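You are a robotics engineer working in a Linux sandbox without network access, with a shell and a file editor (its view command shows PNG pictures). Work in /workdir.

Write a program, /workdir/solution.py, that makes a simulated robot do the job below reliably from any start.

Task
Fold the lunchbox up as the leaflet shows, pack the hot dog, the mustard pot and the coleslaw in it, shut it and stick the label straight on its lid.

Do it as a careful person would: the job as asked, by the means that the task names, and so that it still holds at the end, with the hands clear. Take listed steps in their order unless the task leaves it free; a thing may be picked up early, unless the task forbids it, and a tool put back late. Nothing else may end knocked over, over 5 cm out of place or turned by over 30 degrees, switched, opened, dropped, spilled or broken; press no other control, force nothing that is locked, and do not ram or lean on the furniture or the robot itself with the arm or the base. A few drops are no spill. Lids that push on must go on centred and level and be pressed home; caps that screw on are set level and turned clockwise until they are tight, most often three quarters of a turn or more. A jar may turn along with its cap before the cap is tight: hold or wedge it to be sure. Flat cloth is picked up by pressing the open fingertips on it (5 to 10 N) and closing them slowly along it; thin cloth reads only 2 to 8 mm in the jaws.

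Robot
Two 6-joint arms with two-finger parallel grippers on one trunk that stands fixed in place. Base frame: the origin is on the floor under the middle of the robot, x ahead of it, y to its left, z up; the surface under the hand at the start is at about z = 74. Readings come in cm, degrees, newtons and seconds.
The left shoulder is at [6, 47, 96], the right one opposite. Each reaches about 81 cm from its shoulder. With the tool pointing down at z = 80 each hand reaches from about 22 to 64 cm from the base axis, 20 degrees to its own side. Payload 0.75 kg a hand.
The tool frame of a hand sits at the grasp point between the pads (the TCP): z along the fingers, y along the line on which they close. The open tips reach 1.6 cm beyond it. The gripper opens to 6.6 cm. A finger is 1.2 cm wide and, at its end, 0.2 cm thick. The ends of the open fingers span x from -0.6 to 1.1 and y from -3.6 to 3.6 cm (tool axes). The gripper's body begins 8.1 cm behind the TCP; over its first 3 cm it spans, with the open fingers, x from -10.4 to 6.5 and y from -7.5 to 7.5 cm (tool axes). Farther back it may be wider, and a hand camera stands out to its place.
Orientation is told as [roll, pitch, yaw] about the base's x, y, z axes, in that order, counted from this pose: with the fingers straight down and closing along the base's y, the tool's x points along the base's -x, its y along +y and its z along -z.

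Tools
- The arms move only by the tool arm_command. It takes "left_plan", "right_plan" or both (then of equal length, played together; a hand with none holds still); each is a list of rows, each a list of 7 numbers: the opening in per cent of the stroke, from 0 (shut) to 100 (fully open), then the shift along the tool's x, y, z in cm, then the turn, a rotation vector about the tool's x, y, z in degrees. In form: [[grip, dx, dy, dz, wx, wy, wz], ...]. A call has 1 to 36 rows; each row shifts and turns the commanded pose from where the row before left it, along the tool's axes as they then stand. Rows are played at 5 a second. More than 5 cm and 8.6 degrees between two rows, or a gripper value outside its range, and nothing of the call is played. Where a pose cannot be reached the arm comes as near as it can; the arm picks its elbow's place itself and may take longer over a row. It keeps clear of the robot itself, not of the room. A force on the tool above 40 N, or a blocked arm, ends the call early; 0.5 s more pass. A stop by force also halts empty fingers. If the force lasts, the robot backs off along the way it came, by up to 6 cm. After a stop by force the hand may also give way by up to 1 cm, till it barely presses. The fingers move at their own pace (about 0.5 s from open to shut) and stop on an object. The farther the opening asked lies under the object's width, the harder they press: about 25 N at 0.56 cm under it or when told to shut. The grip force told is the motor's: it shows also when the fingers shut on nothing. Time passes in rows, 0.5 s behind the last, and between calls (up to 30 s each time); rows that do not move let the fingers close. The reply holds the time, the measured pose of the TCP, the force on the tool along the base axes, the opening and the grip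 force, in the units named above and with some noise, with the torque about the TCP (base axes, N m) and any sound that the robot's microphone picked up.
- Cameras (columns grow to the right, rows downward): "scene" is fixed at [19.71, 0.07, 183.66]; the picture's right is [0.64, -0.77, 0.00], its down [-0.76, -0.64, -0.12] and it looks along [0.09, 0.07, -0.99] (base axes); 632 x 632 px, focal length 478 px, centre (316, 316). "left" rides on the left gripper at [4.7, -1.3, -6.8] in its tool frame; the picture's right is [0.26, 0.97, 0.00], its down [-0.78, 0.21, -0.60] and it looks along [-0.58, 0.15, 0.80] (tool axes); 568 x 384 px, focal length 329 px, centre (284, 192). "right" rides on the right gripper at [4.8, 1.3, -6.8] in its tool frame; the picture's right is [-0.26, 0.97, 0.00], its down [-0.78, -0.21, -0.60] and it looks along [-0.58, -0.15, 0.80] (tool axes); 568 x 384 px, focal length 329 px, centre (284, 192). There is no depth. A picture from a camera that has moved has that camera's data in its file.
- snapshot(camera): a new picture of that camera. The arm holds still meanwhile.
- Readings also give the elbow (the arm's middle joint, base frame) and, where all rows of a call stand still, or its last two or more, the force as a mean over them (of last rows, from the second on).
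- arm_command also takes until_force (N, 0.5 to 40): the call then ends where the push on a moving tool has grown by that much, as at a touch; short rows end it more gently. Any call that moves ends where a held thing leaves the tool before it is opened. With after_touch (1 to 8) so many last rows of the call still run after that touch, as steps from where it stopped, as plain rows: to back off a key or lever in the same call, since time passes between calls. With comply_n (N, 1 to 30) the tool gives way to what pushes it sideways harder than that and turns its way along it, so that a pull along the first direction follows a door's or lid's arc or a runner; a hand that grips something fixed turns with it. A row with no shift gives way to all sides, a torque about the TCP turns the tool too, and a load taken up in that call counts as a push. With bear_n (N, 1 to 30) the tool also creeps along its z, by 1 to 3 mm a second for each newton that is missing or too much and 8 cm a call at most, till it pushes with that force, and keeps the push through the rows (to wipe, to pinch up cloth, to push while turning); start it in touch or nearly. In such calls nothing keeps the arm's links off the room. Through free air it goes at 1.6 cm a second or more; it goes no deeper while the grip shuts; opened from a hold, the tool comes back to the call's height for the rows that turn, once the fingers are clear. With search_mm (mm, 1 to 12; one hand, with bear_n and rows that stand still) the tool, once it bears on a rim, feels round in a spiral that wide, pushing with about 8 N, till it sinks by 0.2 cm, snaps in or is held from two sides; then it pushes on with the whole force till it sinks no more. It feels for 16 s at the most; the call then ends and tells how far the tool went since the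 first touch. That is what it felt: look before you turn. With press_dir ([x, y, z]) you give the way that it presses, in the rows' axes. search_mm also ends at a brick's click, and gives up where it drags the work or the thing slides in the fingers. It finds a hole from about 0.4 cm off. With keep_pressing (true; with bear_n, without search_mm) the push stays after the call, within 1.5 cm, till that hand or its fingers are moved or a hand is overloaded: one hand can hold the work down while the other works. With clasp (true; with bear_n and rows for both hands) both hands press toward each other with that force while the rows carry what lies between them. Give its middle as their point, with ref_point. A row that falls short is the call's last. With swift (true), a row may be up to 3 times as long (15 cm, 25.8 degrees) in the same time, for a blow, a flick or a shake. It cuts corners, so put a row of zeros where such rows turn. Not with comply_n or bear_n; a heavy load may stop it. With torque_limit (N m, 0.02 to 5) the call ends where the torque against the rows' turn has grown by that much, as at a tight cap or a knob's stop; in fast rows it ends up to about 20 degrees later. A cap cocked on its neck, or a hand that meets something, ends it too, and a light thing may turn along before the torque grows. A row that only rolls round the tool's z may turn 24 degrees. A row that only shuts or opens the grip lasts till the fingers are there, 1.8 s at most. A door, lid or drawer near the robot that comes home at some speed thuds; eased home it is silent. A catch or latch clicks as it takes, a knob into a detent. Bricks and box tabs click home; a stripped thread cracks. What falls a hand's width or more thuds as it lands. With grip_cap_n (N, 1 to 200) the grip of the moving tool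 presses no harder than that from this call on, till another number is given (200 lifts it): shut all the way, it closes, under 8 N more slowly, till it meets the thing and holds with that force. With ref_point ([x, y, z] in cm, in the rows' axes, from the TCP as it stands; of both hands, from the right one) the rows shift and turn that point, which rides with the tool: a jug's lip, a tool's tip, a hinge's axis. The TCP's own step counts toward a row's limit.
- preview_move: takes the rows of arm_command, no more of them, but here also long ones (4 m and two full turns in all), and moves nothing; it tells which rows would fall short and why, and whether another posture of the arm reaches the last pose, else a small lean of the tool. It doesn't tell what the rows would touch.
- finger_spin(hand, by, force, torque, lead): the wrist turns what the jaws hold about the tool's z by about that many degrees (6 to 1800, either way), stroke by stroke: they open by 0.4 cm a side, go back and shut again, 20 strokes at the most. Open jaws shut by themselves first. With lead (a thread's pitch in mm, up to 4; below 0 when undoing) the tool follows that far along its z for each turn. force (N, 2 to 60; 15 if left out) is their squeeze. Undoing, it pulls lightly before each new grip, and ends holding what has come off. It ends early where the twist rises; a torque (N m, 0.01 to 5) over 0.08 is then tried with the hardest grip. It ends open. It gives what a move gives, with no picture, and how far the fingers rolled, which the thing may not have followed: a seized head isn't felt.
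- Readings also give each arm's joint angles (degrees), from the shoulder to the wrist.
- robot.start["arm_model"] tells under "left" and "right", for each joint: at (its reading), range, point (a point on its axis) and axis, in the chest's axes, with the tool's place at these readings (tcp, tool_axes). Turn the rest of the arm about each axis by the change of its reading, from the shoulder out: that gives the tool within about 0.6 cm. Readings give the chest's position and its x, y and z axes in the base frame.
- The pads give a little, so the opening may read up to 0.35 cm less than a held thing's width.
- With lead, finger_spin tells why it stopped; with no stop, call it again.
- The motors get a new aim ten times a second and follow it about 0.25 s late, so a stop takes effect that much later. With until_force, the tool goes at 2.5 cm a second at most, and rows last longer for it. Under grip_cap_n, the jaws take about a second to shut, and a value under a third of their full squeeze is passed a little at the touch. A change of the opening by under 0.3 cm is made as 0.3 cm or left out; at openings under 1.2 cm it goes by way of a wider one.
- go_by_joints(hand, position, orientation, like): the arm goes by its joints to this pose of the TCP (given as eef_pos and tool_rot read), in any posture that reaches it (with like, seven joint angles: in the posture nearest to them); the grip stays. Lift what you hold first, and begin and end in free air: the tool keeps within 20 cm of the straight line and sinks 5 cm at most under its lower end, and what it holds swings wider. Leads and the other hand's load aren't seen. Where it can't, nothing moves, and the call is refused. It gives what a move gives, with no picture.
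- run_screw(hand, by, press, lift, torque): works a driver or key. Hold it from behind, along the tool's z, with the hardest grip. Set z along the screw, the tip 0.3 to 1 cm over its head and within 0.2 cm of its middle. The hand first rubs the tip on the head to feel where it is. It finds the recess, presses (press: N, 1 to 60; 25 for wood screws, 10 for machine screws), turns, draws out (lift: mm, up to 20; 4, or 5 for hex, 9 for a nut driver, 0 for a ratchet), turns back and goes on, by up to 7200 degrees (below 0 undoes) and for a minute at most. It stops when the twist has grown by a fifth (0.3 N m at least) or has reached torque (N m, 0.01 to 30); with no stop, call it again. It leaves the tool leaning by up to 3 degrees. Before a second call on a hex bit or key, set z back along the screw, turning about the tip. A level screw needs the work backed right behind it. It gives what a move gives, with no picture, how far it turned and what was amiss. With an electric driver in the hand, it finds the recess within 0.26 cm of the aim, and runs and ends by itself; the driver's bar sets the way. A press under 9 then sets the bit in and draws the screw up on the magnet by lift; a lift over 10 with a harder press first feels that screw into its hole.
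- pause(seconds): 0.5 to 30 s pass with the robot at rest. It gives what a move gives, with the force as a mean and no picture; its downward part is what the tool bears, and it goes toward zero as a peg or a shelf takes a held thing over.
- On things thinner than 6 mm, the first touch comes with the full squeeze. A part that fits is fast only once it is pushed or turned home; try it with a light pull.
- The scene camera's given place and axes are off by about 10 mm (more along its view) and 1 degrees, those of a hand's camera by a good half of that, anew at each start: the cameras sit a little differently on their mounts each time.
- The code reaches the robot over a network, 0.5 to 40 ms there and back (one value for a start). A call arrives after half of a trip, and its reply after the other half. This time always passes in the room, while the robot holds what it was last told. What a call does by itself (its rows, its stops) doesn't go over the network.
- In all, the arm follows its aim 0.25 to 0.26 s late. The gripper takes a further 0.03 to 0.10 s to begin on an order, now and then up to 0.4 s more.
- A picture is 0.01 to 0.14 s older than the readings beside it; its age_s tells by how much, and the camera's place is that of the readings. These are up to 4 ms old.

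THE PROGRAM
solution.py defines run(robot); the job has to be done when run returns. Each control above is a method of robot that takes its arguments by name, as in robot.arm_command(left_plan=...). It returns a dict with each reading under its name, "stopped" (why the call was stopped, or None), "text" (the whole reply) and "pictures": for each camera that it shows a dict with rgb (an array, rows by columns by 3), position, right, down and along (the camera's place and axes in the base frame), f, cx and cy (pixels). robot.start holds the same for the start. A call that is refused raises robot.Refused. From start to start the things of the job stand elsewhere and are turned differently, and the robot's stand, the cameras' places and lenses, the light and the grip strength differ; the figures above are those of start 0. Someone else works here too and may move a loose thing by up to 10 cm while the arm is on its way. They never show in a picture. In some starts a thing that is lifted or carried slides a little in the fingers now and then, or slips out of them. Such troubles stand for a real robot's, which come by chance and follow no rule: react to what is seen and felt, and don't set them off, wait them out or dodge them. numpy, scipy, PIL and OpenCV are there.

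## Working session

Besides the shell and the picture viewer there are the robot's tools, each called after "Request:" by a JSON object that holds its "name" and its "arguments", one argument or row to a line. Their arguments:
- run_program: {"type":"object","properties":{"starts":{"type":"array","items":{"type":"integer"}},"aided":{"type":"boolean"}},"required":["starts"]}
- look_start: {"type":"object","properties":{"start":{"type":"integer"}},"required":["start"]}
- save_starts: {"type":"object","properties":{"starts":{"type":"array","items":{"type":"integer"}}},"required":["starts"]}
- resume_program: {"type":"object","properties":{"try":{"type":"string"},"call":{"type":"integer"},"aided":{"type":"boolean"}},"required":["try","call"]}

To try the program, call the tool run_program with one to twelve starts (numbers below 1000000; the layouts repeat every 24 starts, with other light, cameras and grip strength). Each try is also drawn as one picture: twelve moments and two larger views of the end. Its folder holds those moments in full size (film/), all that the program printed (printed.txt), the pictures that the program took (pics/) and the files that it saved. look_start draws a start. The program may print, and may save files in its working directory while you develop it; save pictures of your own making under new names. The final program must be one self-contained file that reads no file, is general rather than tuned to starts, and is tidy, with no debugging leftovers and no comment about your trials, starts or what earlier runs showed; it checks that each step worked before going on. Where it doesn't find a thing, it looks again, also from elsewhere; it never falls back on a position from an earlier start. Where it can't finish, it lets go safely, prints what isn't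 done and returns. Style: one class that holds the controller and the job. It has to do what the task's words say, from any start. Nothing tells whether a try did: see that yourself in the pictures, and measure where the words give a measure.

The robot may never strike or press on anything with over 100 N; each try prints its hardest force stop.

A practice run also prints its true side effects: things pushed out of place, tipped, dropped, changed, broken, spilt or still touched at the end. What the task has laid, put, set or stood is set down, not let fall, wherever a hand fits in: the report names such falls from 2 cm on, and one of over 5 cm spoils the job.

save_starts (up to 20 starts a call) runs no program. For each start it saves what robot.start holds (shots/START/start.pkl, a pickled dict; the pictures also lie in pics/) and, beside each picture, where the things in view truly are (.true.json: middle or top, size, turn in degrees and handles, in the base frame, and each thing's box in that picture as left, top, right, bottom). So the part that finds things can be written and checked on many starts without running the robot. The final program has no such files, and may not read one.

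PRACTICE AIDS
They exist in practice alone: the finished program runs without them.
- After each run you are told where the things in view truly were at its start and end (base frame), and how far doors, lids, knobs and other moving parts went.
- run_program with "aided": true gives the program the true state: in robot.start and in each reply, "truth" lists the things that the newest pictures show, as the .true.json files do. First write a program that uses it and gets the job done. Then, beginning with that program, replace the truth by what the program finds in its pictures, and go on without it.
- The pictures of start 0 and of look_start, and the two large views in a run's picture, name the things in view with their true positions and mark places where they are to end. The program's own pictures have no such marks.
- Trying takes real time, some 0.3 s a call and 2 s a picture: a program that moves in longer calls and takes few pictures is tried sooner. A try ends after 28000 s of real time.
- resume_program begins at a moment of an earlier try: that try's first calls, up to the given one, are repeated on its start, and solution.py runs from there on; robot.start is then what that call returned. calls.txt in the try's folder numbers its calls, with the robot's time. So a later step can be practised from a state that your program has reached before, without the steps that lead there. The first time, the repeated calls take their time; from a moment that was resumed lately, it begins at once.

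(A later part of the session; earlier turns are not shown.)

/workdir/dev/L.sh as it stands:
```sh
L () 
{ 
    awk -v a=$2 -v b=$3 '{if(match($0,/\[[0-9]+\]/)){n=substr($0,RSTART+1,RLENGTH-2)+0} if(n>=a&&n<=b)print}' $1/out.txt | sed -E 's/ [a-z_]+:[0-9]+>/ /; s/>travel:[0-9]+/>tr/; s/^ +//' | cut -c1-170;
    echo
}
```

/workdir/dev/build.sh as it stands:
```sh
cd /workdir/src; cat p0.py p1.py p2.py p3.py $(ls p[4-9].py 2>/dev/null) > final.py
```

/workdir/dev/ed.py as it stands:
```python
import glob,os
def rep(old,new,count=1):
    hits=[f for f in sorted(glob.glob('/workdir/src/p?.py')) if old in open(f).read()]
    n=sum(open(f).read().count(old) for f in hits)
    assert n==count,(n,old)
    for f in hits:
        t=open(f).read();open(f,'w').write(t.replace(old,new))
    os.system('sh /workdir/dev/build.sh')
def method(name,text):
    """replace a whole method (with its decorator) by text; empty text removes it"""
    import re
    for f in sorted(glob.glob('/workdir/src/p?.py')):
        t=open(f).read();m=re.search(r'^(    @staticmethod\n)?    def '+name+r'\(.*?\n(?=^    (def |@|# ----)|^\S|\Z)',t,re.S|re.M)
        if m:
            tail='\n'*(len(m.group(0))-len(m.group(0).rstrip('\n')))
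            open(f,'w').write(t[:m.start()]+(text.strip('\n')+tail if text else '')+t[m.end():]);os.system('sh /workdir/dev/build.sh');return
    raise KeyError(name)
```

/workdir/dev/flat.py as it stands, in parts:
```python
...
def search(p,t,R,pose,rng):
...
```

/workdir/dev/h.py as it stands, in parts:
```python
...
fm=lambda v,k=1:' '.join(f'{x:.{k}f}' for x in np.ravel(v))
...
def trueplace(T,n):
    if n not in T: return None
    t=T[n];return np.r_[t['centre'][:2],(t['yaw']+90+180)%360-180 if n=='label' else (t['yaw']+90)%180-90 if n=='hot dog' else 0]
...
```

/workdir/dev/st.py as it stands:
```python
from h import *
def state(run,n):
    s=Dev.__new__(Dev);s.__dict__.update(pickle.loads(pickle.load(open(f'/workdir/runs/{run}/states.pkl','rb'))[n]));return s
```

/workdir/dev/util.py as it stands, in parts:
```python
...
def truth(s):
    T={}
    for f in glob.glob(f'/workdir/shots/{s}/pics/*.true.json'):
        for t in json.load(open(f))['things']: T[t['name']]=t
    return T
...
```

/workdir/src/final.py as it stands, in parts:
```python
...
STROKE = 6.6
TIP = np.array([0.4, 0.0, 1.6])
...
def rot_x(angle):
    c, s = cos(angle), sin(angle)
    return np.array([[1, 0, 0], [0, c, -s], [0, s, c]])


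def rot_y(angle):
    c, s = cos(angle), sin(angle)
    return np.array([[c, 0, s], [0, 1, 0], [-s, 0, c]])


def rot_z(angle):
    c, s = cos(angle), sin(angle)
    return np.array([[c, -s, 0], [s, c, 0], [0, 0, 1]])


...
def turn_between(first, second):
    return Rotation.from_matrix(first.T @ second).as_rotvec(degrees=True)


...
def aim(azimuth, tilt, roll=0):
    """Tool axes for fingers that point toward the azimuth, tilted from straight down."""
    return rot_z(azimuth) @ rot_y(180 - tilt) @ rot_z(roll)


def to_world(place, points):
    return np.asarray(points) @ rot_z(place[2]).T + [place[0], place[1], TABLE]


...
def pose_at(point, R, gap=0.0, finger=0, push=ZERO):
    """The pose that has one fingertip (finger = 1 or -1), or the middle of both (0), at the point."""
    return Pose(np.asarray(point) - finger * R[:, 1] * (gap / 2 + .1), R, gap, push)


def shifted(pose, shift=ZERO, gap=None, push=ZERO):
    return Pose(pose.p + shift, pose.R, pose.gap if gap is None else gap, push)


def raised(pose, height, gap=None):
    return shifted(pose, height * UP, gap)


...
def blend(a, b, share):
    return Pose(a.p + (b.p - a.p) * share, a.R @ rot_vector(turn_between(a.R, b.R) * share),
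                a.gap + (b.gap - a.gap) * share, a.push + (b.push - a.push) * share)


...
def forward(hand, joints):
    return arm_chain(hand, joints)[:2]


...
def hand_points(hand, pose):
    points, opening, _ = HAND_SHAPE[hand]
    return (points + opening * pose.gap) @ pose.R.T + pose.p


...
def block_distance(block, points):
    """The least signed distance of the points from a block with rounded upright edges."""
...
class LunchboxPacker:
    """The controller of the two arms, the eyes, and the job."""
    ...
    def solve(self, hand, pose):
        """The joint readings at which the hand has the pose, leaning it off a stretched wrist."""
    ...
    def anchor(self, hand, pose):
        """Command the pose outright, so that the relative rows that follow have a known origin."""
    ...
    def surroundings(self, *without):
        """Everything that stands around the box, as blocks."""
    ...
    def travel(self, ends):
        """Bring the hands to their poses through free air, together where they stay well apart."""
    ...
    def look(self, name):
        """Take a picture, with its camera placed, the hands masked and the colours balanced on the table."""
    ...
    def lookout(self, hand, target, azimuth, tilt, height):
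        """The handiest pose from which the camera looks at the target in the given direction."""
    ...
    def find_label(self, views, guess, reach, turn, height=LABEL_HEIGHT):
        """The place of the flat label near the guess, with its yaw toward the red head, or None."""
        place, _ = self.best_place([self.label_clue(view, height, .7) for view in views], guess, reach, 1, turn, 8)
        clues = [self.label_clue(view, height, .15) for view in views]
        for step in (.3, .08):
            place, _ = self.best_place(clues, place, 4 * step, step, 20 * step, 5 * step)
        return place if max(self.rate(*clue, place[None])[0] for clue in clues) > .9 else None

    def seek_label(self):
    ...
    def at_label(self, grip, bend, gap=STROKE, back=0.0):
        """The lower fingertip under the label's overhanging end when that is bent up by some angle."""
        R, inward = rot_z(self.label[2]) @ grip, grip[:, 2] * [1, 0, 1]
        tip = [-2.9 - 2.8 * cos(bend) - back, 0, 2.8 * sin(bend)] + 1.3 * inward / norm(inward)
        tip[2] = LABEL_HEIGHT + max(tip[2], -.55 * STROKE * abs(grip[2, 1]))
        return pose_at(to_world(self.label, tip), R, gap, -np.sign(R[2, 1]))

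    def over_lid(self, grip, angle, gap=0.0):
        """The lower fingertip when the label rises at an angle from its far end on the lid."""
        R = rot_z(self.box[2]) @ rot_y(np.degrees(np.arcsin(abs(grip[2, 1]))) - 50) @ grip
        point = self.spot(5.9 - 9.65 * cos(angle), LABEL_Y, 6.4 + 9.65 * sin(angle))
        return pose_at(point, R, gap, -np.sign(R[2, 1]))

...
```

```bash
cd /workdir/dev; python3 - <<'EOF'
from ed import *
method('take_label','''    def scoop(self, tilt, swing, sideways):
        """The grip's axes, and open poses that lift the label's end from in front or from its right side."""
        grip = rot_y(-tilt) @ rot_x(swing) @ aim(0, 0, -90)
        way = [self.at_label(grip, bend) for bend in np.linspace(0, 90 - tilt, 5)]
        if not sideways:
            return grip, [self.at_label(grip, 0, back=1 + 1.3 * sin(tilt)), *way]
        R = aim(self.label[2] + 105, 45, -90)
        entry = [pose_at(to_world(self.label, [-4.5, y, LABEL_HEIGHT + z]), R, STROKE, -np.sign(R[2, 1]))
                 for y, z in ((-5.4, -1.2), (-2.8, -1.2), (-2.4, .4))]
        return grip, entry + [blend(entry[-1], way[-1], share) for share in (.25, .5, .75, 1)]

    def take_label(self):
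        """Scoop the overhanging end up with one finger, pinch it and peel the label off its feeder."""
        def merit(option):
            grip, poses = self.scoop(*option)
            poses += [shifted(poses[-1], share * peel) for share in (.5, 1.2)]
            poses += [raised(self.over_lid(grip, 52), 5), self.over_lid(grip, 10)]
            room = min(self.room('right', pose, self.surroundings('label', 'feeder')) for pose in poses)
            if room < -50:
                return -np.inf
            joints = np.array([self.solve('right', pose) for pose in poses])
            ease = min(joints[:, 4].min(), 20) + .5 * min(joints[:, 2].min(), 36) - .05 * np.ptp(joints, axis=0).max()
            strain = max(self.strain('right', pose) for pose in poses)
            return 40 * min(room, 1.3) + 2 * ease - 20 * strain + option[0] - .2 * abs(option[1]) - 15 * option[2]

        self.seek_label()
        self.travel({'right': self.lookout('right', to_world(self.label, LABEL_HEIGHT * UP), self.label[2], 8, 21)})
        place = self.find_label([self.look('right')], self.label, 2, 8)
        if place is None:
            raise RuntimeError('the label is not where it was seen')
        self.label, peel = place, rot_z(place[2]) @ [5.6, 0, 10.7]
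        tilt, *manner = max(itertools.product(range(15, 41, 5), (-24, -12, 0, 12, 24), (False, True)), key=merit)
        grip, way = self.scoop(tilt, *manner)
        self.travel({'right': raised(way[0], 4)})
        self.go('right', way[0], speed=6)
        self.go('right', *way[1:], *(self.at_label(grip, 90 - tilt, gap) for gap in (5.4, 4.2, 3, 2, 1, 0, 0, 0)),
                speed=2)
        self.go('right', shifted(self.goal['right'], peel), speed=4)
        return grip
''')
EOF
cat > lo.py <<'EOF'
from st import *
from util import start,truth
s=state('112_start12',438)
for n in map(int,sys.argv[1:]) if sys.argv[1:] else range(24):
    s.label=trueplace(truth(n),'label');peel=rot_z(s.label[2]) @ [5.6, 0, 10.7]
    res=[]
    for option in itertools.product(range(15, 41, 5), (-24, -12, 0, 12, 24), (False, True)):
        grip, poses = s.scoop(*option);k=len(poses)
        poses += [shifted(poses[-1], share * peel) for share in (.5, 1.2)]
        poses += [raised(s.over_lid(grip, 52), 5), s.over_lid(grip, 10)]
        rooms = [s.room('right', pose, s.surroundings('label', 'feeder')) for pose in poses];room=min(rooms)
        if room < -50: continue
        joints = np.array([s.solve('right', pose) for pose in poses])
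        ease = min(joints[:, 4].min(), 20) + .5 * min(joints[:, 2].min(), 36) - .05 * np.ptp(joints, axis=0).max()
        strain = max(s.strain('right', pose) for pose in poses)
        res.append((40 * min(room, 1.3) + 2 * ease - 20 * strain + option[0] - .2 * abs(option[1]) - 15 * option[2],option,rooms[:k],joints))
    for w in (0,1):
        r=[r for r in res if r[1][2]==w]
        if not r or w and n not in (0,9,15,18): continue
        m,o,rooms,j=max(r,key=lambda r:r[0])
        print(n,fm(s.label,0),o,f'{m:.0f} room {fm(rooms) if w else fm(min(rooms))}','|',fm(j[0,2:],0),'|',fm(j[-4,2:],0),'|',fm(j[-2,2:],0))
EOF
python3 lo.py
```

```text
0 29 -30 29 (15, 0, False) 132 room 1.5 | 152 -4 22 -69 | 134 1 43 -77 | 61 -47 70 3
0 29 -30 29 (40, 0, True) 108 room 4.0 4.0 4.0 4.0 4.0 2.6 2.3 | 132 38 71 116 | 154 -34 16 -39 | 61 -47 70 3
1 42 -34 11 (40, -12, False) 153 room 4.0 | 147 -91 30 33 | 133 -57 31 -10 | 36 -46 90 -6
2 35 -29 -36 (40, 0, False) 161 room 3.0 | 126 -44 58 46 | 123 -42 62 29 | 61 -47 70 3
3 34 -27 7 (40, 0, False) 158 room 1.5 | 151 -84 32 46 | 139 -54 32 2 | 61 -47 70 3
4 43 -35 0 (40, 0, False) 155 room 4.0 | 146 -102 22 45 | 132 -49 22 -16 | 61 -47 70 3
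5 31 -34 -21 (30, 0, False) 149 room 1.3 | 148 -47 40 34 | 139 -34 48 3 | 61 -47 70 3
6 34 -33 -8 (40, 0, False) 158 room 1.5 | 153 -73 38 49 | 143 -53 39 10 | 61 -47 70 3
7 46 -32 24 (40, -12, False) 144 room 4.0 | 142 -114 19 37 | 127 -50 20 -30 | 36 -46 90 -6
8 33 -29 -32 (40, 0, False) 161 room 1.8 | 130 -46 56 47 | 127 -43 61 28 | 61 -47 70 3
9 29 -25 -4 (15, 0, False) 135 room 1.7 | 137 -19 35 -7 | 124 -11 50 -27 | 61 -47 70 3
9 29 -25 -4 (40, 12, True) 113 room 4.0 4.0 4.0 2.7 1.8 1.9 2.4 | 151 73 51 124 | 145 -58 33 22 | 78 -52 53 9
10 42 -34 6 (40, -12, False) 153 room 4.0 | 144 -83 33 31 | 130 -56 35 -7 | 36 -46 90 -6
11 39 -30 -26 (40, 0, False) 161 room 4.0 | 131 -55 48 41 | 124 -48 51 18 | 61 -47 70 3
12 45 -36 36 (15, -12, False) 128 room 4.0 | 129 -13 25 -89 | 111 -7 44 -94 | 36 -46 90 -6
13 34 -29 24 (35, -12, False) 147 room 1.4 | 154 -80 29 25 | 139 -46 34 -20 | 36 -46 90 -6
14 44 -26 5 (40, 0, False) 159 room 4.0 | 136 -84 26 34 | 123 -48 28 -11 | 61 -47 70 3
15 28 -27 -13 (15, 0, False) 109 room 0.6 | 139 -20 38 5 | 129 -12 52 -17 | 61 -47 70 3
15 28 -27 -13 (40, -12, True) 107 room 1.2 1.6 2.6 1.0 1.0 1.1 2.0 | 160 82 47 121 | 129 -41 67 23 | 36 -46 90 -6
16 36 -30 -33 (40, 0, False) 161 room 3.6 | 130 -49 54 45 | 126 -45 58 25 | 61 -47 70 3
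17 44 -36 36 (15, -12, False) 128 room 4.0 | 132 -14 24 -87 | 114 -7 43 -92 | 36 -46 90 -6
18 24 -29 -1 (40, 0, False) 20 room -2.2 | 154 -57 48 54 | 148 -49 51 22 | 61 -47 70 3
18 24 -29 -1 (40, 12, True) 55 room 0.5 0.5 0.9 -0.2 -0.3 -0.2 0.4 | 160 65 54 118 | 155 -55 37 21 | 78 -52 53 9
19 43 -36 29 (20, -12, False) 133 room 4.0 | 137 -28 20 -63 | 119 -12 38 -79 | 36 -46 90 -6
20 37 -28 24 (40, -12, False) 152 room 2.6 | 151 -94 30 36 | 137 -58 30 -9 | 36 -46 90 -6
21 35 -35 16 (40, -12, False) 151 room 1.4 | 160 -96 32 42 | 146 -59 30 -8 | 36 -46 90 -6
22 33 -30 -22 (40, 0, False) 160 room 1.4 | 140 -55 49 48 | 134 -48 53 23 | 61 -47 70 3
23 39 -29 19 (40, -12, False) 153 room 3.8 | 148 -89 31 34 | 134 -57 32 -8 | 36 -46 90 -6
```

```bash
cd /workdir/dev; cat > t5.py <<'EOF'
from st import *
from util import start,truth
s=state('112_start12',438);s.offset={h:np.zeros(6) for h in HANDS}
P=['f+','f-','rail','motor','d405','neck','cam']
for n in (18,15):
  s.label=trueplace(truth(n),'label');print(s.label)
  for az,t in((105,45),(105,35),(120,45),(120,35),(130,35)):
    for tilt,swing in((40,12),(30,0),(30,12),(20,12)):
        grip = rot_y(-tilt) @ rot_x(swing) @ aim(0, 0, -90);end=s.at_label(grip,90-tilt)
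        R = aim(s.label[2] + az, t, -90)
        entry = [pose_at(to_world(s.label, [x, y, LABEL_HEIGHT + z]), R, STROKE, -np.sign(R[2, 1])) for x,y, z in ((-4.3,-5.4, -1.2), (-4.4,-2.8, -1.2), (-4.1,-2.4, 1))]
        way=entry + [blend(entry[-1], end, share) for share in (.25, .5, .75, 1)]
        o=[]
        for p in way:
            d=[block_distance(FURNITURE['stand'],q) for q in np.split(hand_points('right',p),HAND_SHAPE['right'][2])];o.append(f'{min(d):.1f}{P[np.argmin(d)]}')
        try: j=fm(s.solve('right',way[0]),0)
        except ValueError: j='x'
        print(n,az,t,tilt,swing,*o,j)
EOF
python3 t5.py
```

```text
[ 24.2 -28.7  -1. ]
18 105 45 40 12 0.7f+ 0.6f+ 1.3f+ 0.2f+ -0.1f+ -0.1f+ 0.4f+ 1 -0 159 60 53 116
18 105 45 30 0 0.7f+ 0.6f+ 1.3f+ 0.5f+ 0.0f+ 0.2f+ 1.1f+ 1 -0 159 60 53 116
18 105 45 30 12 0.7f+ 0.6f+ 1.3f+ 0.4f+ 0.1f+ 0.3f+ 1.0f+ 1 -0 159 60 53 116
18 105 45 20 12 0.7f+ 0.6f+ 1.3f+ 0.5f+ 0.3f+ 0.7f+ 1.6f+ 1 -0 159 60 53 116
18 105 35 40 12 0.7f+ 0.7f+ 1.3f+ 0.5f+ -0.2f+ -0.1f+ 0.4f+ 13 -7 159 56 44 132
18 105 35 30 0 0.7f+ 0.7f+ 1.3f+ 0.5f+ 0.1f+ 0.3f+ 1.1f+ 13 -7 159 56 44 132
18 105 35 30 12 0.7f+ 0.7f+ 1.3f+ 0.5f+ 0.0f+ 0.3f+ 1.0f+ 13 -7 159 56 44 132
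18 105 35 20 12 0.7f+ 0.7f+ 1.3f+ 0.6f+ 0.3f+ 0.7f+ 1.6f+ 13 -7 159 56 44 132
18 120 45 40 12 1.2f+ 1.2f+ 1.5f+ 0.5f+ -0.0f+ -0.1f+ 0.4f+ 4 4 153 50 58 115
18 120 45 30 0 1.2f+ 1.2f+ 1.5f+ 0.7f+ 0.1f+ 0.2f+ 1.1f+ 4 4 153 50 58 115
18 120 45 30 12 1.2f+ 1.2f+ 1.5f+ 0.7f+ 0.1f+ 0.2f+ 1.0f+ 4 4 153 50 58 115
18 120 45 20 12 1.2f+ 1.2f+ 1.5f+ 0.8f+ 0.3f+ 0.6f+ 1.6f+ 4 4 153 50 58 115
18 120 35 40 12 0.7f- 0.7f- 1.5f+ 0.7f+ -0.1f+ -0.2f+ 0.4f+ 14 -3 155 47 50 127
18 120 35 30 0 0.7f- 0.7f- 1.5f+ 0.8f+ 0.1f+ 0.2f+ 1.1f+ 14 -3 155 47 50 127
18 120 35 30 12 0.7f- 0.7f- 1.5f+ 0.8f+ 0.1f+ 0.2f+ 1.0f+ 14 -3 155 47 50 127
18 120 35 20 12 0.7f- 0.7f- 1.5f+ 0.9f+ 0.3f+ 0.6f+ 1.6f+ 14 -3 155 47 50 127
18 130 35 40 12 0.7f- 0.7f- 1.5f+ 1.0f+ 0.0f+ -0.2f+ 0.4f+ 15 -1 151 41 53 124
18 130 35 30 0 0.7f- 0.7f- 1.5f+ 1.0f+ 0.1f+ 0.3f+ 1.1f+ 15 -1 151 41 53 124
18 130 35 30 12 0.7f- 0.7f- 1.5f+ 1.1f+ 0.2f+ 0.2f+ 1.0f+ 15 -1 151 41 53 124
18 130 35 20 12 0.7f- 0.7f- 1.5f+ 1.2f+ 0.4f+ 0.6f+ 1.6f+ 15 -1 151 41 53 124
[ 27.6 -27.  -13. ]
15 105 45 40 12 1.3rail 1.7rail 3.2f+ 1.5f+ 1.0f+ 1.3f+ 1.6f+ 10 -0 159 77 46 119
15 105 45 30 0 1.3rail 1.7rail 3.2f+ 1.8f+ 1.7f+ 2.1f+ 2.8f+ 10 -0 159 77 46 119
15 105 45 30 12 1.3rail 1.7rail 3.2f+ 1.8f+ 1.6f+ 2.1f+ 2.6f+ 10 -0 159 77 46 119
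15 105 45 20 12 1.3rail 1.7rail 3.2f+ 2.0f+ 2.1f+ 2.8f+ 3.6f+ 10 -0 159 77 46 119
15 105 35 40 12 1.9f+ 2.4f+ 3.6f+ 1.9f+ 1.3f+ 1.4f+ 1.6f+ 21 -5 157 68 36 139
15 105 35 30 0 1.9f+ 2.4f+ 3.6f+ 2.2f+ 1.9f+ 2.2f+ 2.8f+ 21 -5 157 68 36 139
15 105 35 30 12 1.9f+ 2.4f+ 3.6f+ 2.2f+ 1.9f+ 2.2f+ 2.6f+ 21 -5 157 68 36 139
15 105 35 20 12 1.9f+ 2.4f+ 3.6f+ 2.5f+ 2.3f+ 3.0f+ 3.6f+ 21 -5 157 68 36 139
15 120 45 40 12 2.8f- 3.2f- 4.4f+ 2.0f+ 1.0f+ 1.2f+ 1.6f+ 10 4 153 63 52 120
15 120 45 30 0 2.8f- 3.2f- 4.4f+ 2.3f+ 1.7f+ 2.1f+ 2.8f+ 10 4 153 63 52 120
15 120 45 30 12 2.8f- 3.2f- 4.4f+ 2.3f+ 1.6f+ 2.1f+ 2.6f+ 10 4 153 63 52 120
15 120 45 20 12 2.8f- 3.2f- 4.4f+ 2.6f+ 2.1f+ 2.8f+ 3.6f+ 10 4 153 63 52 120
15 120 35 40 12 2.1f- 2.6f- 4.1f- 2.4f+ 1.3f+ 1.3f+ 1.6f+ 19 -2 153 56 43 135
15 120 35 30 0 2.1f- 2.6f- 4.1f- 2.6f+ 1.9f+ 2.2f+ 2.8f+ 19 -2 153 56 43 135
15 120 35 30 12 2.1f- 2.6f- 4.1f- 2.7f+ 1.9f+ 2.2f+ 2.6f+ 19 -2 153 56 43 135
15 120 35 20 12 2.1f- 2.6f- 4.1f- 2.9f+ 2.4f+ 2.8f+ 3.6f+ 19 -2 153 56 43 135
15 130 35 40 12 1.4f- 1.8f- 3.6f- 2.9f+ 1.3f+ 1.3f+ 1.6f+ 19 1 149 50 48 132
15 130 35 30 0 1.4f- 1.8f- 3.6f- 3.1f+ 2.0f+ 2.1f+ 2.8f+ 19 1 149 50 48 132
15 130 35 30 12 1.4f- 1.8f- 3.6f- 3.1f+ 1.9f+ 2.1f+ 2.6f+ 19 1 149 50 48 132
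15 130 35 20 12 1.4f- 1.8f- 3.6f- 3.3f+ 2.4f+ 2.8f+ 3.6f+ 19 1 149 50 48 132
```

```bash
cd /workdir/runs; . ../dev/L.sh; awk '/\[44[0-9]\]/||/!!/' 112_start15/out.txt | tail -22 | cut -c1-330; grep -h "out of reach" */out.txt | sed -E 's/[0-9.]+/N/g' | sort | uniq -c | sort -rn | head; ls 112_start15; sed -n 444,447p 112_start15/calls.txt | cut -c1-600
```

```text
   !! stopped in row 12 (right hand): the force on the tool passed its limit at 40 N (the readings are from after the stop); the commanded pose is now the measured one
   !! heard: click, click
   !! heard: click, click
  [440] 803.1 lay_label:1735>take_label:1707>seek_label:1013>travel:596 R(-8.2 -38.8 28.9) e(1 3 -1) F(11 6 3) g6.61
* label[441] (27.0 -27.4 -13.3) err(-0.1 -0.0 -0.3)
  [442] 804.6 lay_label:1735>take_label:1708>travel:596 R(-11.9 -33.2 21.2) e(-0 2 2) F(2 1 5) g6.61
* label[443] (27.1 -27.2 -13.0) err(-0.1 0.1 0.0)
  [444] 808.0 lay_label:1735>take_label:1715>travel:596 R(-14.2 -32.5 12.5) e(-0 2 -1) F(2 10 -4) g6.61
  [445] 809.0 lay_label:1735>take_label:1716 R(-14.1 -32.3 11.3) e(0 3 26) F(0 2 6) g6.61
   !! right hand out of reach, approached as far as the arm can: row 2 (row 2: the arm would meet the robot's body; short by 0.5 cm and 0.0 degrees)
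## [445] 809s take stock
  [446] 811.5 <genexpr>:1813>take_stock:1797>let_go:1793>travel:596 L(-8.1 38.0 24.5) e(-2 2 5) F(8 0 3) g6.61
  [448] 815.6 <genexpr>:1813>take_stock:1797>let_go:1793>travel:596 R(-6.9 -50.2 24.0) e(2 0 -0) F(2 1 -7) g6.61
   !! right hand out of reach, approached as far as the arm can: row 2 (row 2: the arm would meet the robot's body; short by 0.7 cm and 0.0 degrees)
      4    !! right hand out of reach, approached as far as the arm can: row N (row N: the arm would meet the robot's body; short by N cm and N degrees)
      3     if r['stopped'] or 'out of reach' in r['text']: raise RuntimeError(r['stopped'] or 'reach')
      2 While trying to raise the front wall: out of reach
      2 While trying to lay the label on the lid: out of reach
      2 @@ N N N N out of reach
      2    !! right hand out of reach, approached as far as the arm can: row N (row N: joint N, N at its end (N is at the shoulder); short by N cm and N degrees)
      2    !! left hand out of reach, approached as far as the arm can: row N (row N: the arm would meet the robot's body; short by N cm and N degrees)
      1    !! right hand out of reach, approached as far as the arm can: row N (row N: joint N at its end (N is at the shoulder); short by N cm and N degrees)
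calls.txt
film
film.png
out.txt
pics
printed.txt
solution.py
states.pkl
views.pkl
444 808.0 s arm_command
445 809.0 s arm_command
446 811.5 s arm_command
447 812.3 s go_by_joints
```

```bash
cd /workdir; cat > solution.py <<'EOF'
import sys; sys.path.insert(0,'/workdir/dev')
from h import *
def run(robot):
    s=LunchboxPacker(robot);s.box=np.array([38.,6,0])
    s.anchor('right',pose_at([32,-31,92],aim(0,10,-90),STROKE))
    for az,t,roll,z,gap in [(0,15,-90,80.6,6.6),(0,15,-90,80.6,3),(0,0,-90,80.6,6.6),(0,0,-90,80.6,0),(0,40,-90,80,6.6),(0,40,-90,82.6,6.6),(0,25,-90,82.8,6.6),(0,25,-90,82.8,0),(0,15,-90,84,6.6),(0,15,-90,86,6.6),(0,15,-90,88,6.6),(90,45,-90,80.3,6.6),(105,45,-90,80.3,6.6),(120,45,-90,80.3,6.6),(135,45,-90,80.3,6.6),(120,80,-90,80.8,3),(120,40,-90,82.5,6.6),(80,25,-90,82.7,6.6),(40,20,-90,82.8,6.6)]:
        R=aim(az,t,roll);f=-np.sign(R[2,1]) if t else -np.sign(R[0,1])
        o,A=forward('right',s.command['right']);rows=[];X=np.arange(26,16,-.3)
        for x in X:
            P=pose_at([x,-31,z],R,gap,f);tcp=P.p-R@TIP
            rows.append([gap/STROKE*100,*((tcp-o)@A),*turn_between(A,R)]);o,A=tcp,R
        r=robot.preview_move(right_plan=rows);m=re.search(r'rows? (\d+)',r['text'])
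        print(az,t,z,gap,'first short x',f'{X[int(m.group(1))-1]:.1f}' if m else None,r['text'][:400] if az==0 and t==15 and gap==3 or not m else '')
EOF
```

```text
(no output)
```

Request:
{"name": "run_program", "arguments": {
  "starts": [18],
  "aided": true
}}

```text
start 18: the program ran to its end; ended at 3 s after 20 calls; force stops 0; side effects: none; picture: runs/115_start18/film.png
truly, at the start (base frame, cm): lunchbox middle [25.6, 13.9, 74.2], turned -92.0 degrees; hot dog middle [29.4, 45.1, 76.0], turned 75.0 degrees; mustard pot middle [55.1, 32.0, 75.3], turned -17.0 degrees; coleslaw middle [44.1, 40.2, 75.7], turned 40.0 degrees; label middle [24.2, -28.7, 81.5], turned -91.0 degrees; lunchbox right outer wall middle [25.1, 0.4, 74.2], turned to 0.0 degrees (shut 90.0, open 0.0); lunchbox right back ear middle [34.5, 0.7, 74.1], turned to 0.0 degrees (shut 90.0, open 0.0); lunchbox right wall top middle [24.9, -3.0, 74.2], turned to 0.0 degrees (shut 90.0, open 0.0); lunchbox right inner wall middle [24.8, -6.5, 74.2], turned to 0.0 degrees (shut 90.0, open 0.0); lunchbox back wall middle [35.2, 13.5, 74.1], turned to 0.0 degrees (shut 90.0, open 0.0); lunchbox right lid wing middle [44.2, 1.6, 74.1], turned to 0.0 degrees (shut 90.0, open 0.0); lunchbox front wall middle [16.1, 14.3, 74.2], turned to -0.0 degrees (shut 90.0, open 0.0); lunchbox lid middle [44.6, 13.1, 74.1], turned to -0.0 degrees (shut 90.0, open 0.0); lunchbox left inner wall middle [26.5, 34.3, 74.1], turned to -0.0 degrees (shut 90.0, open 0.0); lunchbox left wall top middle [26.4, 30.9, 74.2], turned to -0.0 degrees (shut 90.0, open 0.0); label feeder middle [26.8, -28.7, 77.7], turned -91.0 degrees
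truly, at the end (base frame, cm): lunchbox middle [25.6, 13.9, 74.2], turned -92.0 degrees; hot dog middle [29.4, 45.1, 76.0], turned 75.0 degrees; lunchbox inside top [26.0, 13.9, 74.3], turned -92.0 degrees; mustard pot middle [55.1, 32.0, 75.3], turned -17.0 degrees; coleslaw middle [44.1, 40.2, 75.7], turned 40.0 degrees; label middle [24.2, -28.7, 81.5], turned -91.0 degrees; label feeder middle [26.8, -28.7, 77.7], turned -91.0 degrees; lunchbox right inner wall middle [24.8, -6.5, 74.2], turned to 0.0 degrees (shut 90.0, open 0.0); lunchbox left inner wall middle [26.5, 34.3, 74.1], turned to -0.0 degrees (shut 90.0, open 0.0); lunchbox right wall top middle [24.9, -3.0, 74.2], turned to 0.0 degrees (shut 90.0, open 0.0); parts rest middle [46.5, -56.5, 74.8], turned -90.0 degrees; lunchbox left wall top middle [26.4, 30.9, 74.2], turned to -0.0 degrees (shut 90.0, open 0.0); lunchbox left back ear middle [35.6, 26.4, 74.1], turned to 0.0 degrees (shut 90.0, open 0.0); lunchbox left outer wall middle [26.2, 27.4, 74.2], turned to 0.0 degrees (shut 90.0, open 0.0); lunchbox right back ear middle [34.5, 0.7, 74.1], turned to 0.0 degrees (shut 90.0, open 0.0); lunchbox right outer wall middle [25.1, 0.4, 74.2], turned to 0.0 degrees (shut 90.0, open 0.0)
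truly, parts that move: lunchbox right outer wall turns from 90 (shut) to 0 (open) degrees: 0 at the start, 0 to 0 on the way, 0 at the end; lunchbox right back ear turns from 90 (shut) to 0 (open) degrees: 0 at the start, 0 to 0 on the way, 0 at the end; lunchbox right wall top turns from 90 (shut) to 0 (open) degrees: 0 at the start, 0 to 0 on the way, 0 at the end; lunchbox right inner wall turns from 90 (shut) to 0 (open) degrees: 0 at the start, 0 to 0 on the way, 0 at the end; lunchbox back wall turns from 90 (shut) to 0 (open) degrees: 0 at the start, 0 to 0 on the way, 0 at the end; lunchbox right lid wing turns from 90 (shut) to 0 (open) degrees: 0 at the start, 0 to 0 on the way, 0 at the end; lunchbox front wall turns from 90 (shut) to 0 (open) degrees: -0 at the start, -0 to -0 on the way, -0 at the end; lunchbox lid turns from 90 (shut) to 0 (open) degrees: -0 at the start, -0 to -0 on the way, -0 at the end
0 15 80.6 6.6 first short x 19.7 
0 15 80.6 3 first short x 21.8 right hand would fall short: row 15, 16, 17, 18, 19, 20, 21, 22, 23, 24, 25, 26, 27, 28, 29, 30, 31, 32, 33, 34 (row 15: the arm would meet the robot's body; short by 0.6 cm and 0.0 degrees; no clear posture reaches the last pose from here)
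0 0 80.6 6.6 first short x 18.5 
0 0 80.6 0 first short x 22.1 
0 40 80 6.6 first short x 23.6 
0 40 82.6 6.6 first short x 19.1 
0 25 82.8 6.6 first short x 17.9 
0 25 82.8 0 first short x 22.7 
0 15 84 6.6 first short x None every row is in reach
0 15 86 6.6 first short x None every row is in reach
0 15 88 6.6 first short x None every row is in reach
90 45 80.3 6.6 first short x 26.0 
105 45 80.3 6.6 first short x 26.0 
120 45 80.3 6.6 first short x 26.0 
135 45 80.3 6.6 first short x 26.0 
120 80 80.8 3 first short x 26.0 
120 40 82.5 6.6 first short x 26.0 
80 25 82.7 6.6 first short x 18.5 
40 20 82.8 6.6 first short x 18.5
```

```bash
cd /workdir; cat > solution.py <<'EOF'
import sys; sys.path.insert(0,'/workdir/dev')
from h import *
def run(robot):
    s=LunchboxPacker(robot);s.box=np.array([38.,6,0])
    for turn,t,swing,z,gap in [(tu,t,sw,80.5,6.6) for sw in (60,45,-45,-60) for tu,t in((0,15),(20*np.sign(sw),15),(35*np.sign(sw),15),(20*np.sign(sw),25))]+[(0,t,0,z,0) for t in(-20,0,15) for z in (83,83.5)]:
        R=rot_z(turn)@rot_y(-t)@rot_x(swing)@aim(0,0,-90);f=-np.sign(R[0,1])
        try: s.anchor('right',pose_at([27,-31,92],R,STROKE))
        except Exception as e: print(turn,t,swing,str(e)[:100]);continue
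        o,A=forward('right',s.command['right']);rows=[];X=np.arange(26,16,-.2)
        for x in X:
            P=pose_at([x,-31,z],R,gap,f);tcp=P.p-R@TIP
            rows.append([gap/STROKE*100,*((tcp-o)@A),*turn_between(A,R)]);o,A=tcp,R
        r=robot.preview_move(right_plan=rows);m=re.search(r'rows? (\d+)',r['text'])
        print(turn,t,swing,z,gap,fm(s.command['right'][2:],0),'first short x',f'{X[int(m.group(1))-1]:.1f}' if m else None,re.sub(r'.*\(','',r['text'])[7:70])
EOF
```

```text
(no output)
```

Request:
{"name": "run_program", "arguments": {
  "starts": [18],
  "aided": true
}}

```text
start 18: the program crashed; ended at 4 s after 2 calls; force stops 0; side effects: none; picture: runs/116_start18/film.png
truly, at the start (base frame, cm): lunchbox middle [25.6, 13.9, 74.2], turned -92.0 degrees; hot dog middle [29.4, 45.1, 76.0], turned 75.0 degrees; mustard pot middle [55.1, 32.0, 75.3], turned -17.0 degrees; coleslaw middle [44.1, 40.2, 75.7], turned 40.0 degrees; label middle [24.2, -28.7, 81.5], turned -91.0 degrees; lunchbox right outer wall middle [25.1, 0.4, 74.2], turned to 0.0 degrees (shut 90.0, open 0.0); lunchbox right back ear middle [34.5, 0.7, 74.1], turned to 0.0 degrees (shut 90.0, open 0.0); lunchbox right wall top middle [24.9, -3.0, 74.2], turned to 0.0 degrees (shut 90.0, open 0.0); lunchbox right inner wall middle [24.8, -6.5, 74.2], turned to 0.0 degrees (shut 90.0, open 0.0); lunchbox back wall middle [35.2, 13.5, 74.1], turned to 0.0 degrees (shut 90.0, open 0.0); lunchbox right lid wing middle [44.2, 1.6, 74.1], turned to 0.0 degrees (shut 90.0, open 0.0); lunchbox front wall middle [16.1, 14.3, 74.2], turned to -0.0 degrees (shut 90.0, open 0.0); lunchbox lid middle [44.6, 13.1, 74.1], turned to -0.0 degrees (shut 90.0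, open 0.0); lunchbox left inner wall middle [26.5, 34.3, 74.1], turned to -0.0 degrees (shut 90.0, open 0.0); lunchbox left wall top middle [26.4, 30.9, 74.2], turned to -0.0 degrees (shut 90.0, open 0.0); label feeder middle [26.8, -28.7, 77.7], turned -91.0 degrees
truly, at the end (base frame, cm): lunchbox middle [25.6, 13.9, 74.2], turned -92.0 degrees; hot dog middle [29.4, 45.1, 76.0], turned 75.0 degrees; lunchbox inside top [26.0, 13.9, 74.3], turned -92.0 degrees; mustard pot middle [55.1, 32.0, 75.3], turned -17.0 degrees; coleslaw middle [44.1, 40.2, 75.7], turned 40.0 degrees; label middle [24.2, -28.7, 81.5], turned -91.0 degrees; label feeder middle [26.8, -28.7, 77.7], turned -91.0 degrees; lunchbox right inner wall middle [24.8, -6.5, 74.2], turned to 0.0 degrees (shut 90.0, open 0.0); lunchbox left inner wall middle [26.5, 34.3, 74.1], turned to -0.0 degrees (shut 90.0, open 0.0); lunchbox right wall top middle [24.9, -3.0, 74.2], turned to 0.0 degrees (shut 90.0, open 0.0); lunchbox left wall top middle [26.4, 30.9, 74.2], turned to -0.0 degrees (shut 90.0, open 0.0); parts rest middle [46.5, -56.5, 74.8], turned -90.0 degrees; lunchbox left back ear middle [35.6, 26.4, 74.1], turned to 0.0 degrees (shut 90.0, open 0.0); lunchbox left outer wall middle [26.2, 27.4, 74.2], turned to 0.0 degrees (shut 90.0, open 0.0); lunchbox right outer wall middle [25.1, 0.4, 74.2], turned to 0.0 degrees (shut 90.0, open 0.0); lunchbox right back ear middle [34.5, 0.7, 74.1], turned to 0.0 degrees (shut 90.0, open 0.0)
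truly, parts that move: lunchbox right outer wall turns from 90 (shut) to 0 (open) degrees: 0 at the start, 0 to 0 on the way, 0 at the end; lunchbox right back ear turns from 90 (shut) to 0 (open) degrees: 0 at the start, 0 to 0 on the way, 0 at the end; lunchbox right wall top turns from 90 (shut) to 0 (open) degrees: 0 at the start, 0 to 0 on the way, 0 at the end; lunchbox right inner wall turns from 90 (shut) to 0 (open) degrees: 0 at the start, 0 to 0 on the way, 0 at the end; lunchbox back wall turns from 90 (shut) to 0 (open) degrees: 0 at the start, 0 to 0 on the way, 0 at the end; lunchbox right lid wing turns from 90 (shut) to 0 (open) degrees: 0 at the start, 0 to 0 on the way, 0 at the end; lunchbox front wall turns from 90 (shut) to 0 (open) degrees: -0 at the start, -0 to -0 on the way, -0 at the end; lunchbox lid turns from 90 (shut) to 0 (open) degrees: -0 at the start, -0 to -0 on the way, -0 at the end
Traceback (most recent call last):
  File "solution.py", line 13, in run
    r=robot.preview_move(right_plan=rows);m=re.search(r'rows? (\d+)',r['text'])
Refused: the rows must be a list of 1 to 36 entries
```

```bash
cd /workdir; sed -i 's/np.arange(26,16,-.2)/np.arange(26,17,-.25)/' solution.py
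```

```text
(no output)
```

Request:
{"name": "run_program", "arguments": {
  "starts": [18],
  "aided": true
}}

```text
start 18: the program ran to its end; ended at 25 s after 44 calls; force stops 0; side effects: none; picture: runs/117_start18/film.png
truly, at the start (base frame, cm): lunchbox middle [25.6, 13.9, 74.2], turned -92.0 degrees; hot dog middle [29.4, 45.1, 76.0], turned 75.0 degrees; mustard pot middle [55.1, 32.0, 75.3], turned -17.0 degrees; coleslaw middle [44.1, 40.2, 75.7], turned 40.0 degrees; label middle [24.2, -28.7, 81.5], turned -91.0 degrees; lunchbox right outer wall middle [25.1, 0.4, 74.2], turned to 0.0 degrees (shut 90.0, open 0.0); lunchbox right back ear middle [34.5, 0.7, 74.1], turned to 0.0 degrees (shut 90.0, open 0.0); lunchbox right wall top middle [24.9, -3.0, 74.2], turned to 0.0 degrees (shut 90.0, open 0.0); lunchbox right inner wall middle [24.8, -6.5, 74.2], turned to 0.0 degrees (shut 90.0, open 0.0); lunchbox back wall middle [35.2, 13.5, 74.1], turned to 0.0 degrees (shut 90.0, open 0.0); lunchbox right lid wing middle [44.2, 1.6, 74.1], turned to 0.0 degrees (shut 90.0, open 0.0); lunchbox front wall middle [16.1, 14.3, 74.2], turned to -0.0 degrees (shut 90.0, open 0.0); lunchbox lid middle [44.6, 13.1, 74.1], turned to -0.0 degrees (shut 90.0, open 0.0); lunchbox left inner wall middle [26.5, 34.3, 74.1], turned to -0.0 degrees (shut 90.0, open 0.0); lunchbox left wall top middle [26.4, 30.9, 74.2], turned to -0.0 degrees (shut 90.0, open 0.0); label feeder middle [26.8, -28.7, 77.7], turned -91.0 degrees
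truly, at the end (base frame, cm): lunchbox middle [25.6, 13.9, 74.2], turned -92.0 degrees; hot dog middle [29.4, 45.1, 76.0], turned 75.0 degrees; lunchbox inside top [26.0, 13.9, 74.3], turned -92.0 degrees; mustard pot middle [55.1, 32.0, 75.3], turned -17.0 degrees; coleslaw middle [44.1, 40.2, 75.7], turned 40.0 degrees; label middle [24.2, -28.7, 81.5], turned -91.0 degrees; label feeder middle [26.8, -28.7, 77.7], turned -91.0 degrees; lunchbox right inner wall middle [24.8, -6.5, 74.2], turned to 0.0 degrees (shut 90.0, open 0.0); lunchbox left inner wall middle [26.5, 34.3, 74.1], turned to -0.0 degrees (shut 90.0, open 0.0); lunchbox right wall top middle [24.9, -3.0, 74.2], turned to 0.0 degrees (shut 90.0, open 0.0); lunchbox left wall top middle [26.4, 30.9, 74.2], turned to -0.0 degrees (shut 90.0, open 0.0); lunchbox left back ear middle [35.6, 26.4, 74.1], turned to 0.0 degrees (shut 90.0, open 0.0); lunchbox right outer wall middle [25.1, 0.4, 74.2], turned to 0.0 degrees (shut 90.0, open 0.0); lunchbox left outer wall middle [26.2, 27.4, 74.2], turned to 0.0 degrees (shut 90.0, open 0.0); parts rest middle [46.5, -56.5, 74.8], turned -90.0 degrees; lunchbox right back ear middle [34.5, 0.7, 74.1], turned to 0.0 degrees (shut 90.0, open 0.0)
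truly, parts that move: lunchbox right outer wall turns from 90 (shut) to 0 (open) degrees: 0 at the start, 0 to 0 on the way, 0 at the end; lunchbox right back ear turns from 90 (shut) to 0 (open) degrees: 0 at the start, 0 to 0 on the way, 0 at the end; lunchbox right wall top turns from 90 (shut) to 0 (open) degrees: 0 at the start, 0 to 0 on the way, 0 at the end; lunchbox right inner wall turns from 90 (shut) to 0 (open) degrees: 0 at the start, 0 to 0 on the way, 0 at the end; lunchbox back wall turns from 90 (shut) to 0 (open) degrees: 0 at the start, 0 to 0 on the way, 0 at the end; lunchbox right lid wing turns from 90 (shut) to 0 (open) degrees: 0 at the start, 0 to 0 on the way, 0 at the end; lunchbox front wall turns from 90 (shut) to 0 (open) degrees: -0 at the start, -0 to -0 on the way, -0 at the end; lunchbox lid turns from 90 (shut) to 0 (open) degrees: -0 at the start, -0 to -0 on the way, -0 at the end
0 15 60 80.5 6.6 154 72 67 -156 first short x 26.0  the shoulder); short by 4.6 cm and 0.0 degrees; no clear postu
20 15 60 80.5 6.6 140 59 78 -159 first short x 26.0  the shoulder); short by 2.0 cm and 0.0 degrees; no clear postu
35 15 60 80.5 6.6 131 51 86 -161 first short x 24.8  the shoulder); short by 0.5 cm and 1.0 degrees; no clear postu
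20 25 60 80.5 6.6 145 63 76 -172 first short x 26.0  the shoulder); short by 8.5 cm and 1.0 degrees; no clear postu
0 15 45 80.5 6.6 152 61 53 -133 first short x 24.5  the shoulder); short by 0.4 cm and 0.0 degrees; no clear postu
20 15 45 80.5 6.6 142 53 66 -145 first short x 20.2  the shoulder); short by 0.4 cm and 0.0 degrees; no clear postu
35 15 45 80.5 6.6 134 46 75 -152 first short x 18.5  the arm would meet the robot's body; short by 0.5 cm and 0.0 d
20 25 45 80.5 6.6 148 60 63 -158 first short x 26.0  the shoulder); short by 4.1 cm and 0.0 degrees; no clear postu
0 15 -45 80.5 6.6 114 -30 92 -12 first short x 20.8  the arm would meet the robot's body; short by 0.4 cm and 0.0 d
-20 15 -45 80.5 6.6 106 -21 99 -4 first short x 19.2  the arm would meet the robot's body; short by 0.5 cm and 0.0 d
-35 15 -45 80.5 6.6 102 -15 103 3 first short x 18.5  the arm would meet the robot's body; short by 0.4 cm and 0.0 d
-20 25 -45 80.5 6.6 109 -26 98 6 first short x 20.2  the arm would meet the robot's body; short by 0.3 cm and 0.0 d
0 15 -60 80.5 6.6 108 -32 103 -10 first short x 22.5  the arm would meet the robot's body; short by 0.4 cm and 0.0 d
-20 15 -60 80.5 6.6 100 -22 111 -3 first short x 19.2  the arm would meet the robot's body; short by 0.4 cm and 0.0 d
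-35 15 -60 80.5 6.6 95 -15 115 4 first short x 18.0  the arm would meet the robot's body; short by 0.4 cm and 0.0 d
-20 25 -60 80.5 6.6 102 -26 110 6 first short x 20.0  the arm would meet the robot's body; short by 0.5 cm and 0.0 d
0 -20 0 83 0 117 10 80 -63 first short x None ow is in reach
0 -20 0 83.5 0 117 10 80 -63 first short x None ow is in reach
0 0 0 83 0 128 -0 64 -52 first short x 20.8  the arm would meet the robot's body; short by 0.6 cm and 0.0 d
0 0 0 83.5 0 128 -0 64 -52 first short x 20.8  the arm would meet the robot's body; short by 0.5 cm and 0.0 d
0 15 0 83 0 136 -14 53 -36 first short x 21.5  the arm would meet the robot's body; short by 0.6 cm and 0.0 d
0 15 0 83.5 0 136 -14 53 -36 first short x 21.2  the arm would meet the robot's body; short by 0.4 cm and 0.0 d
```

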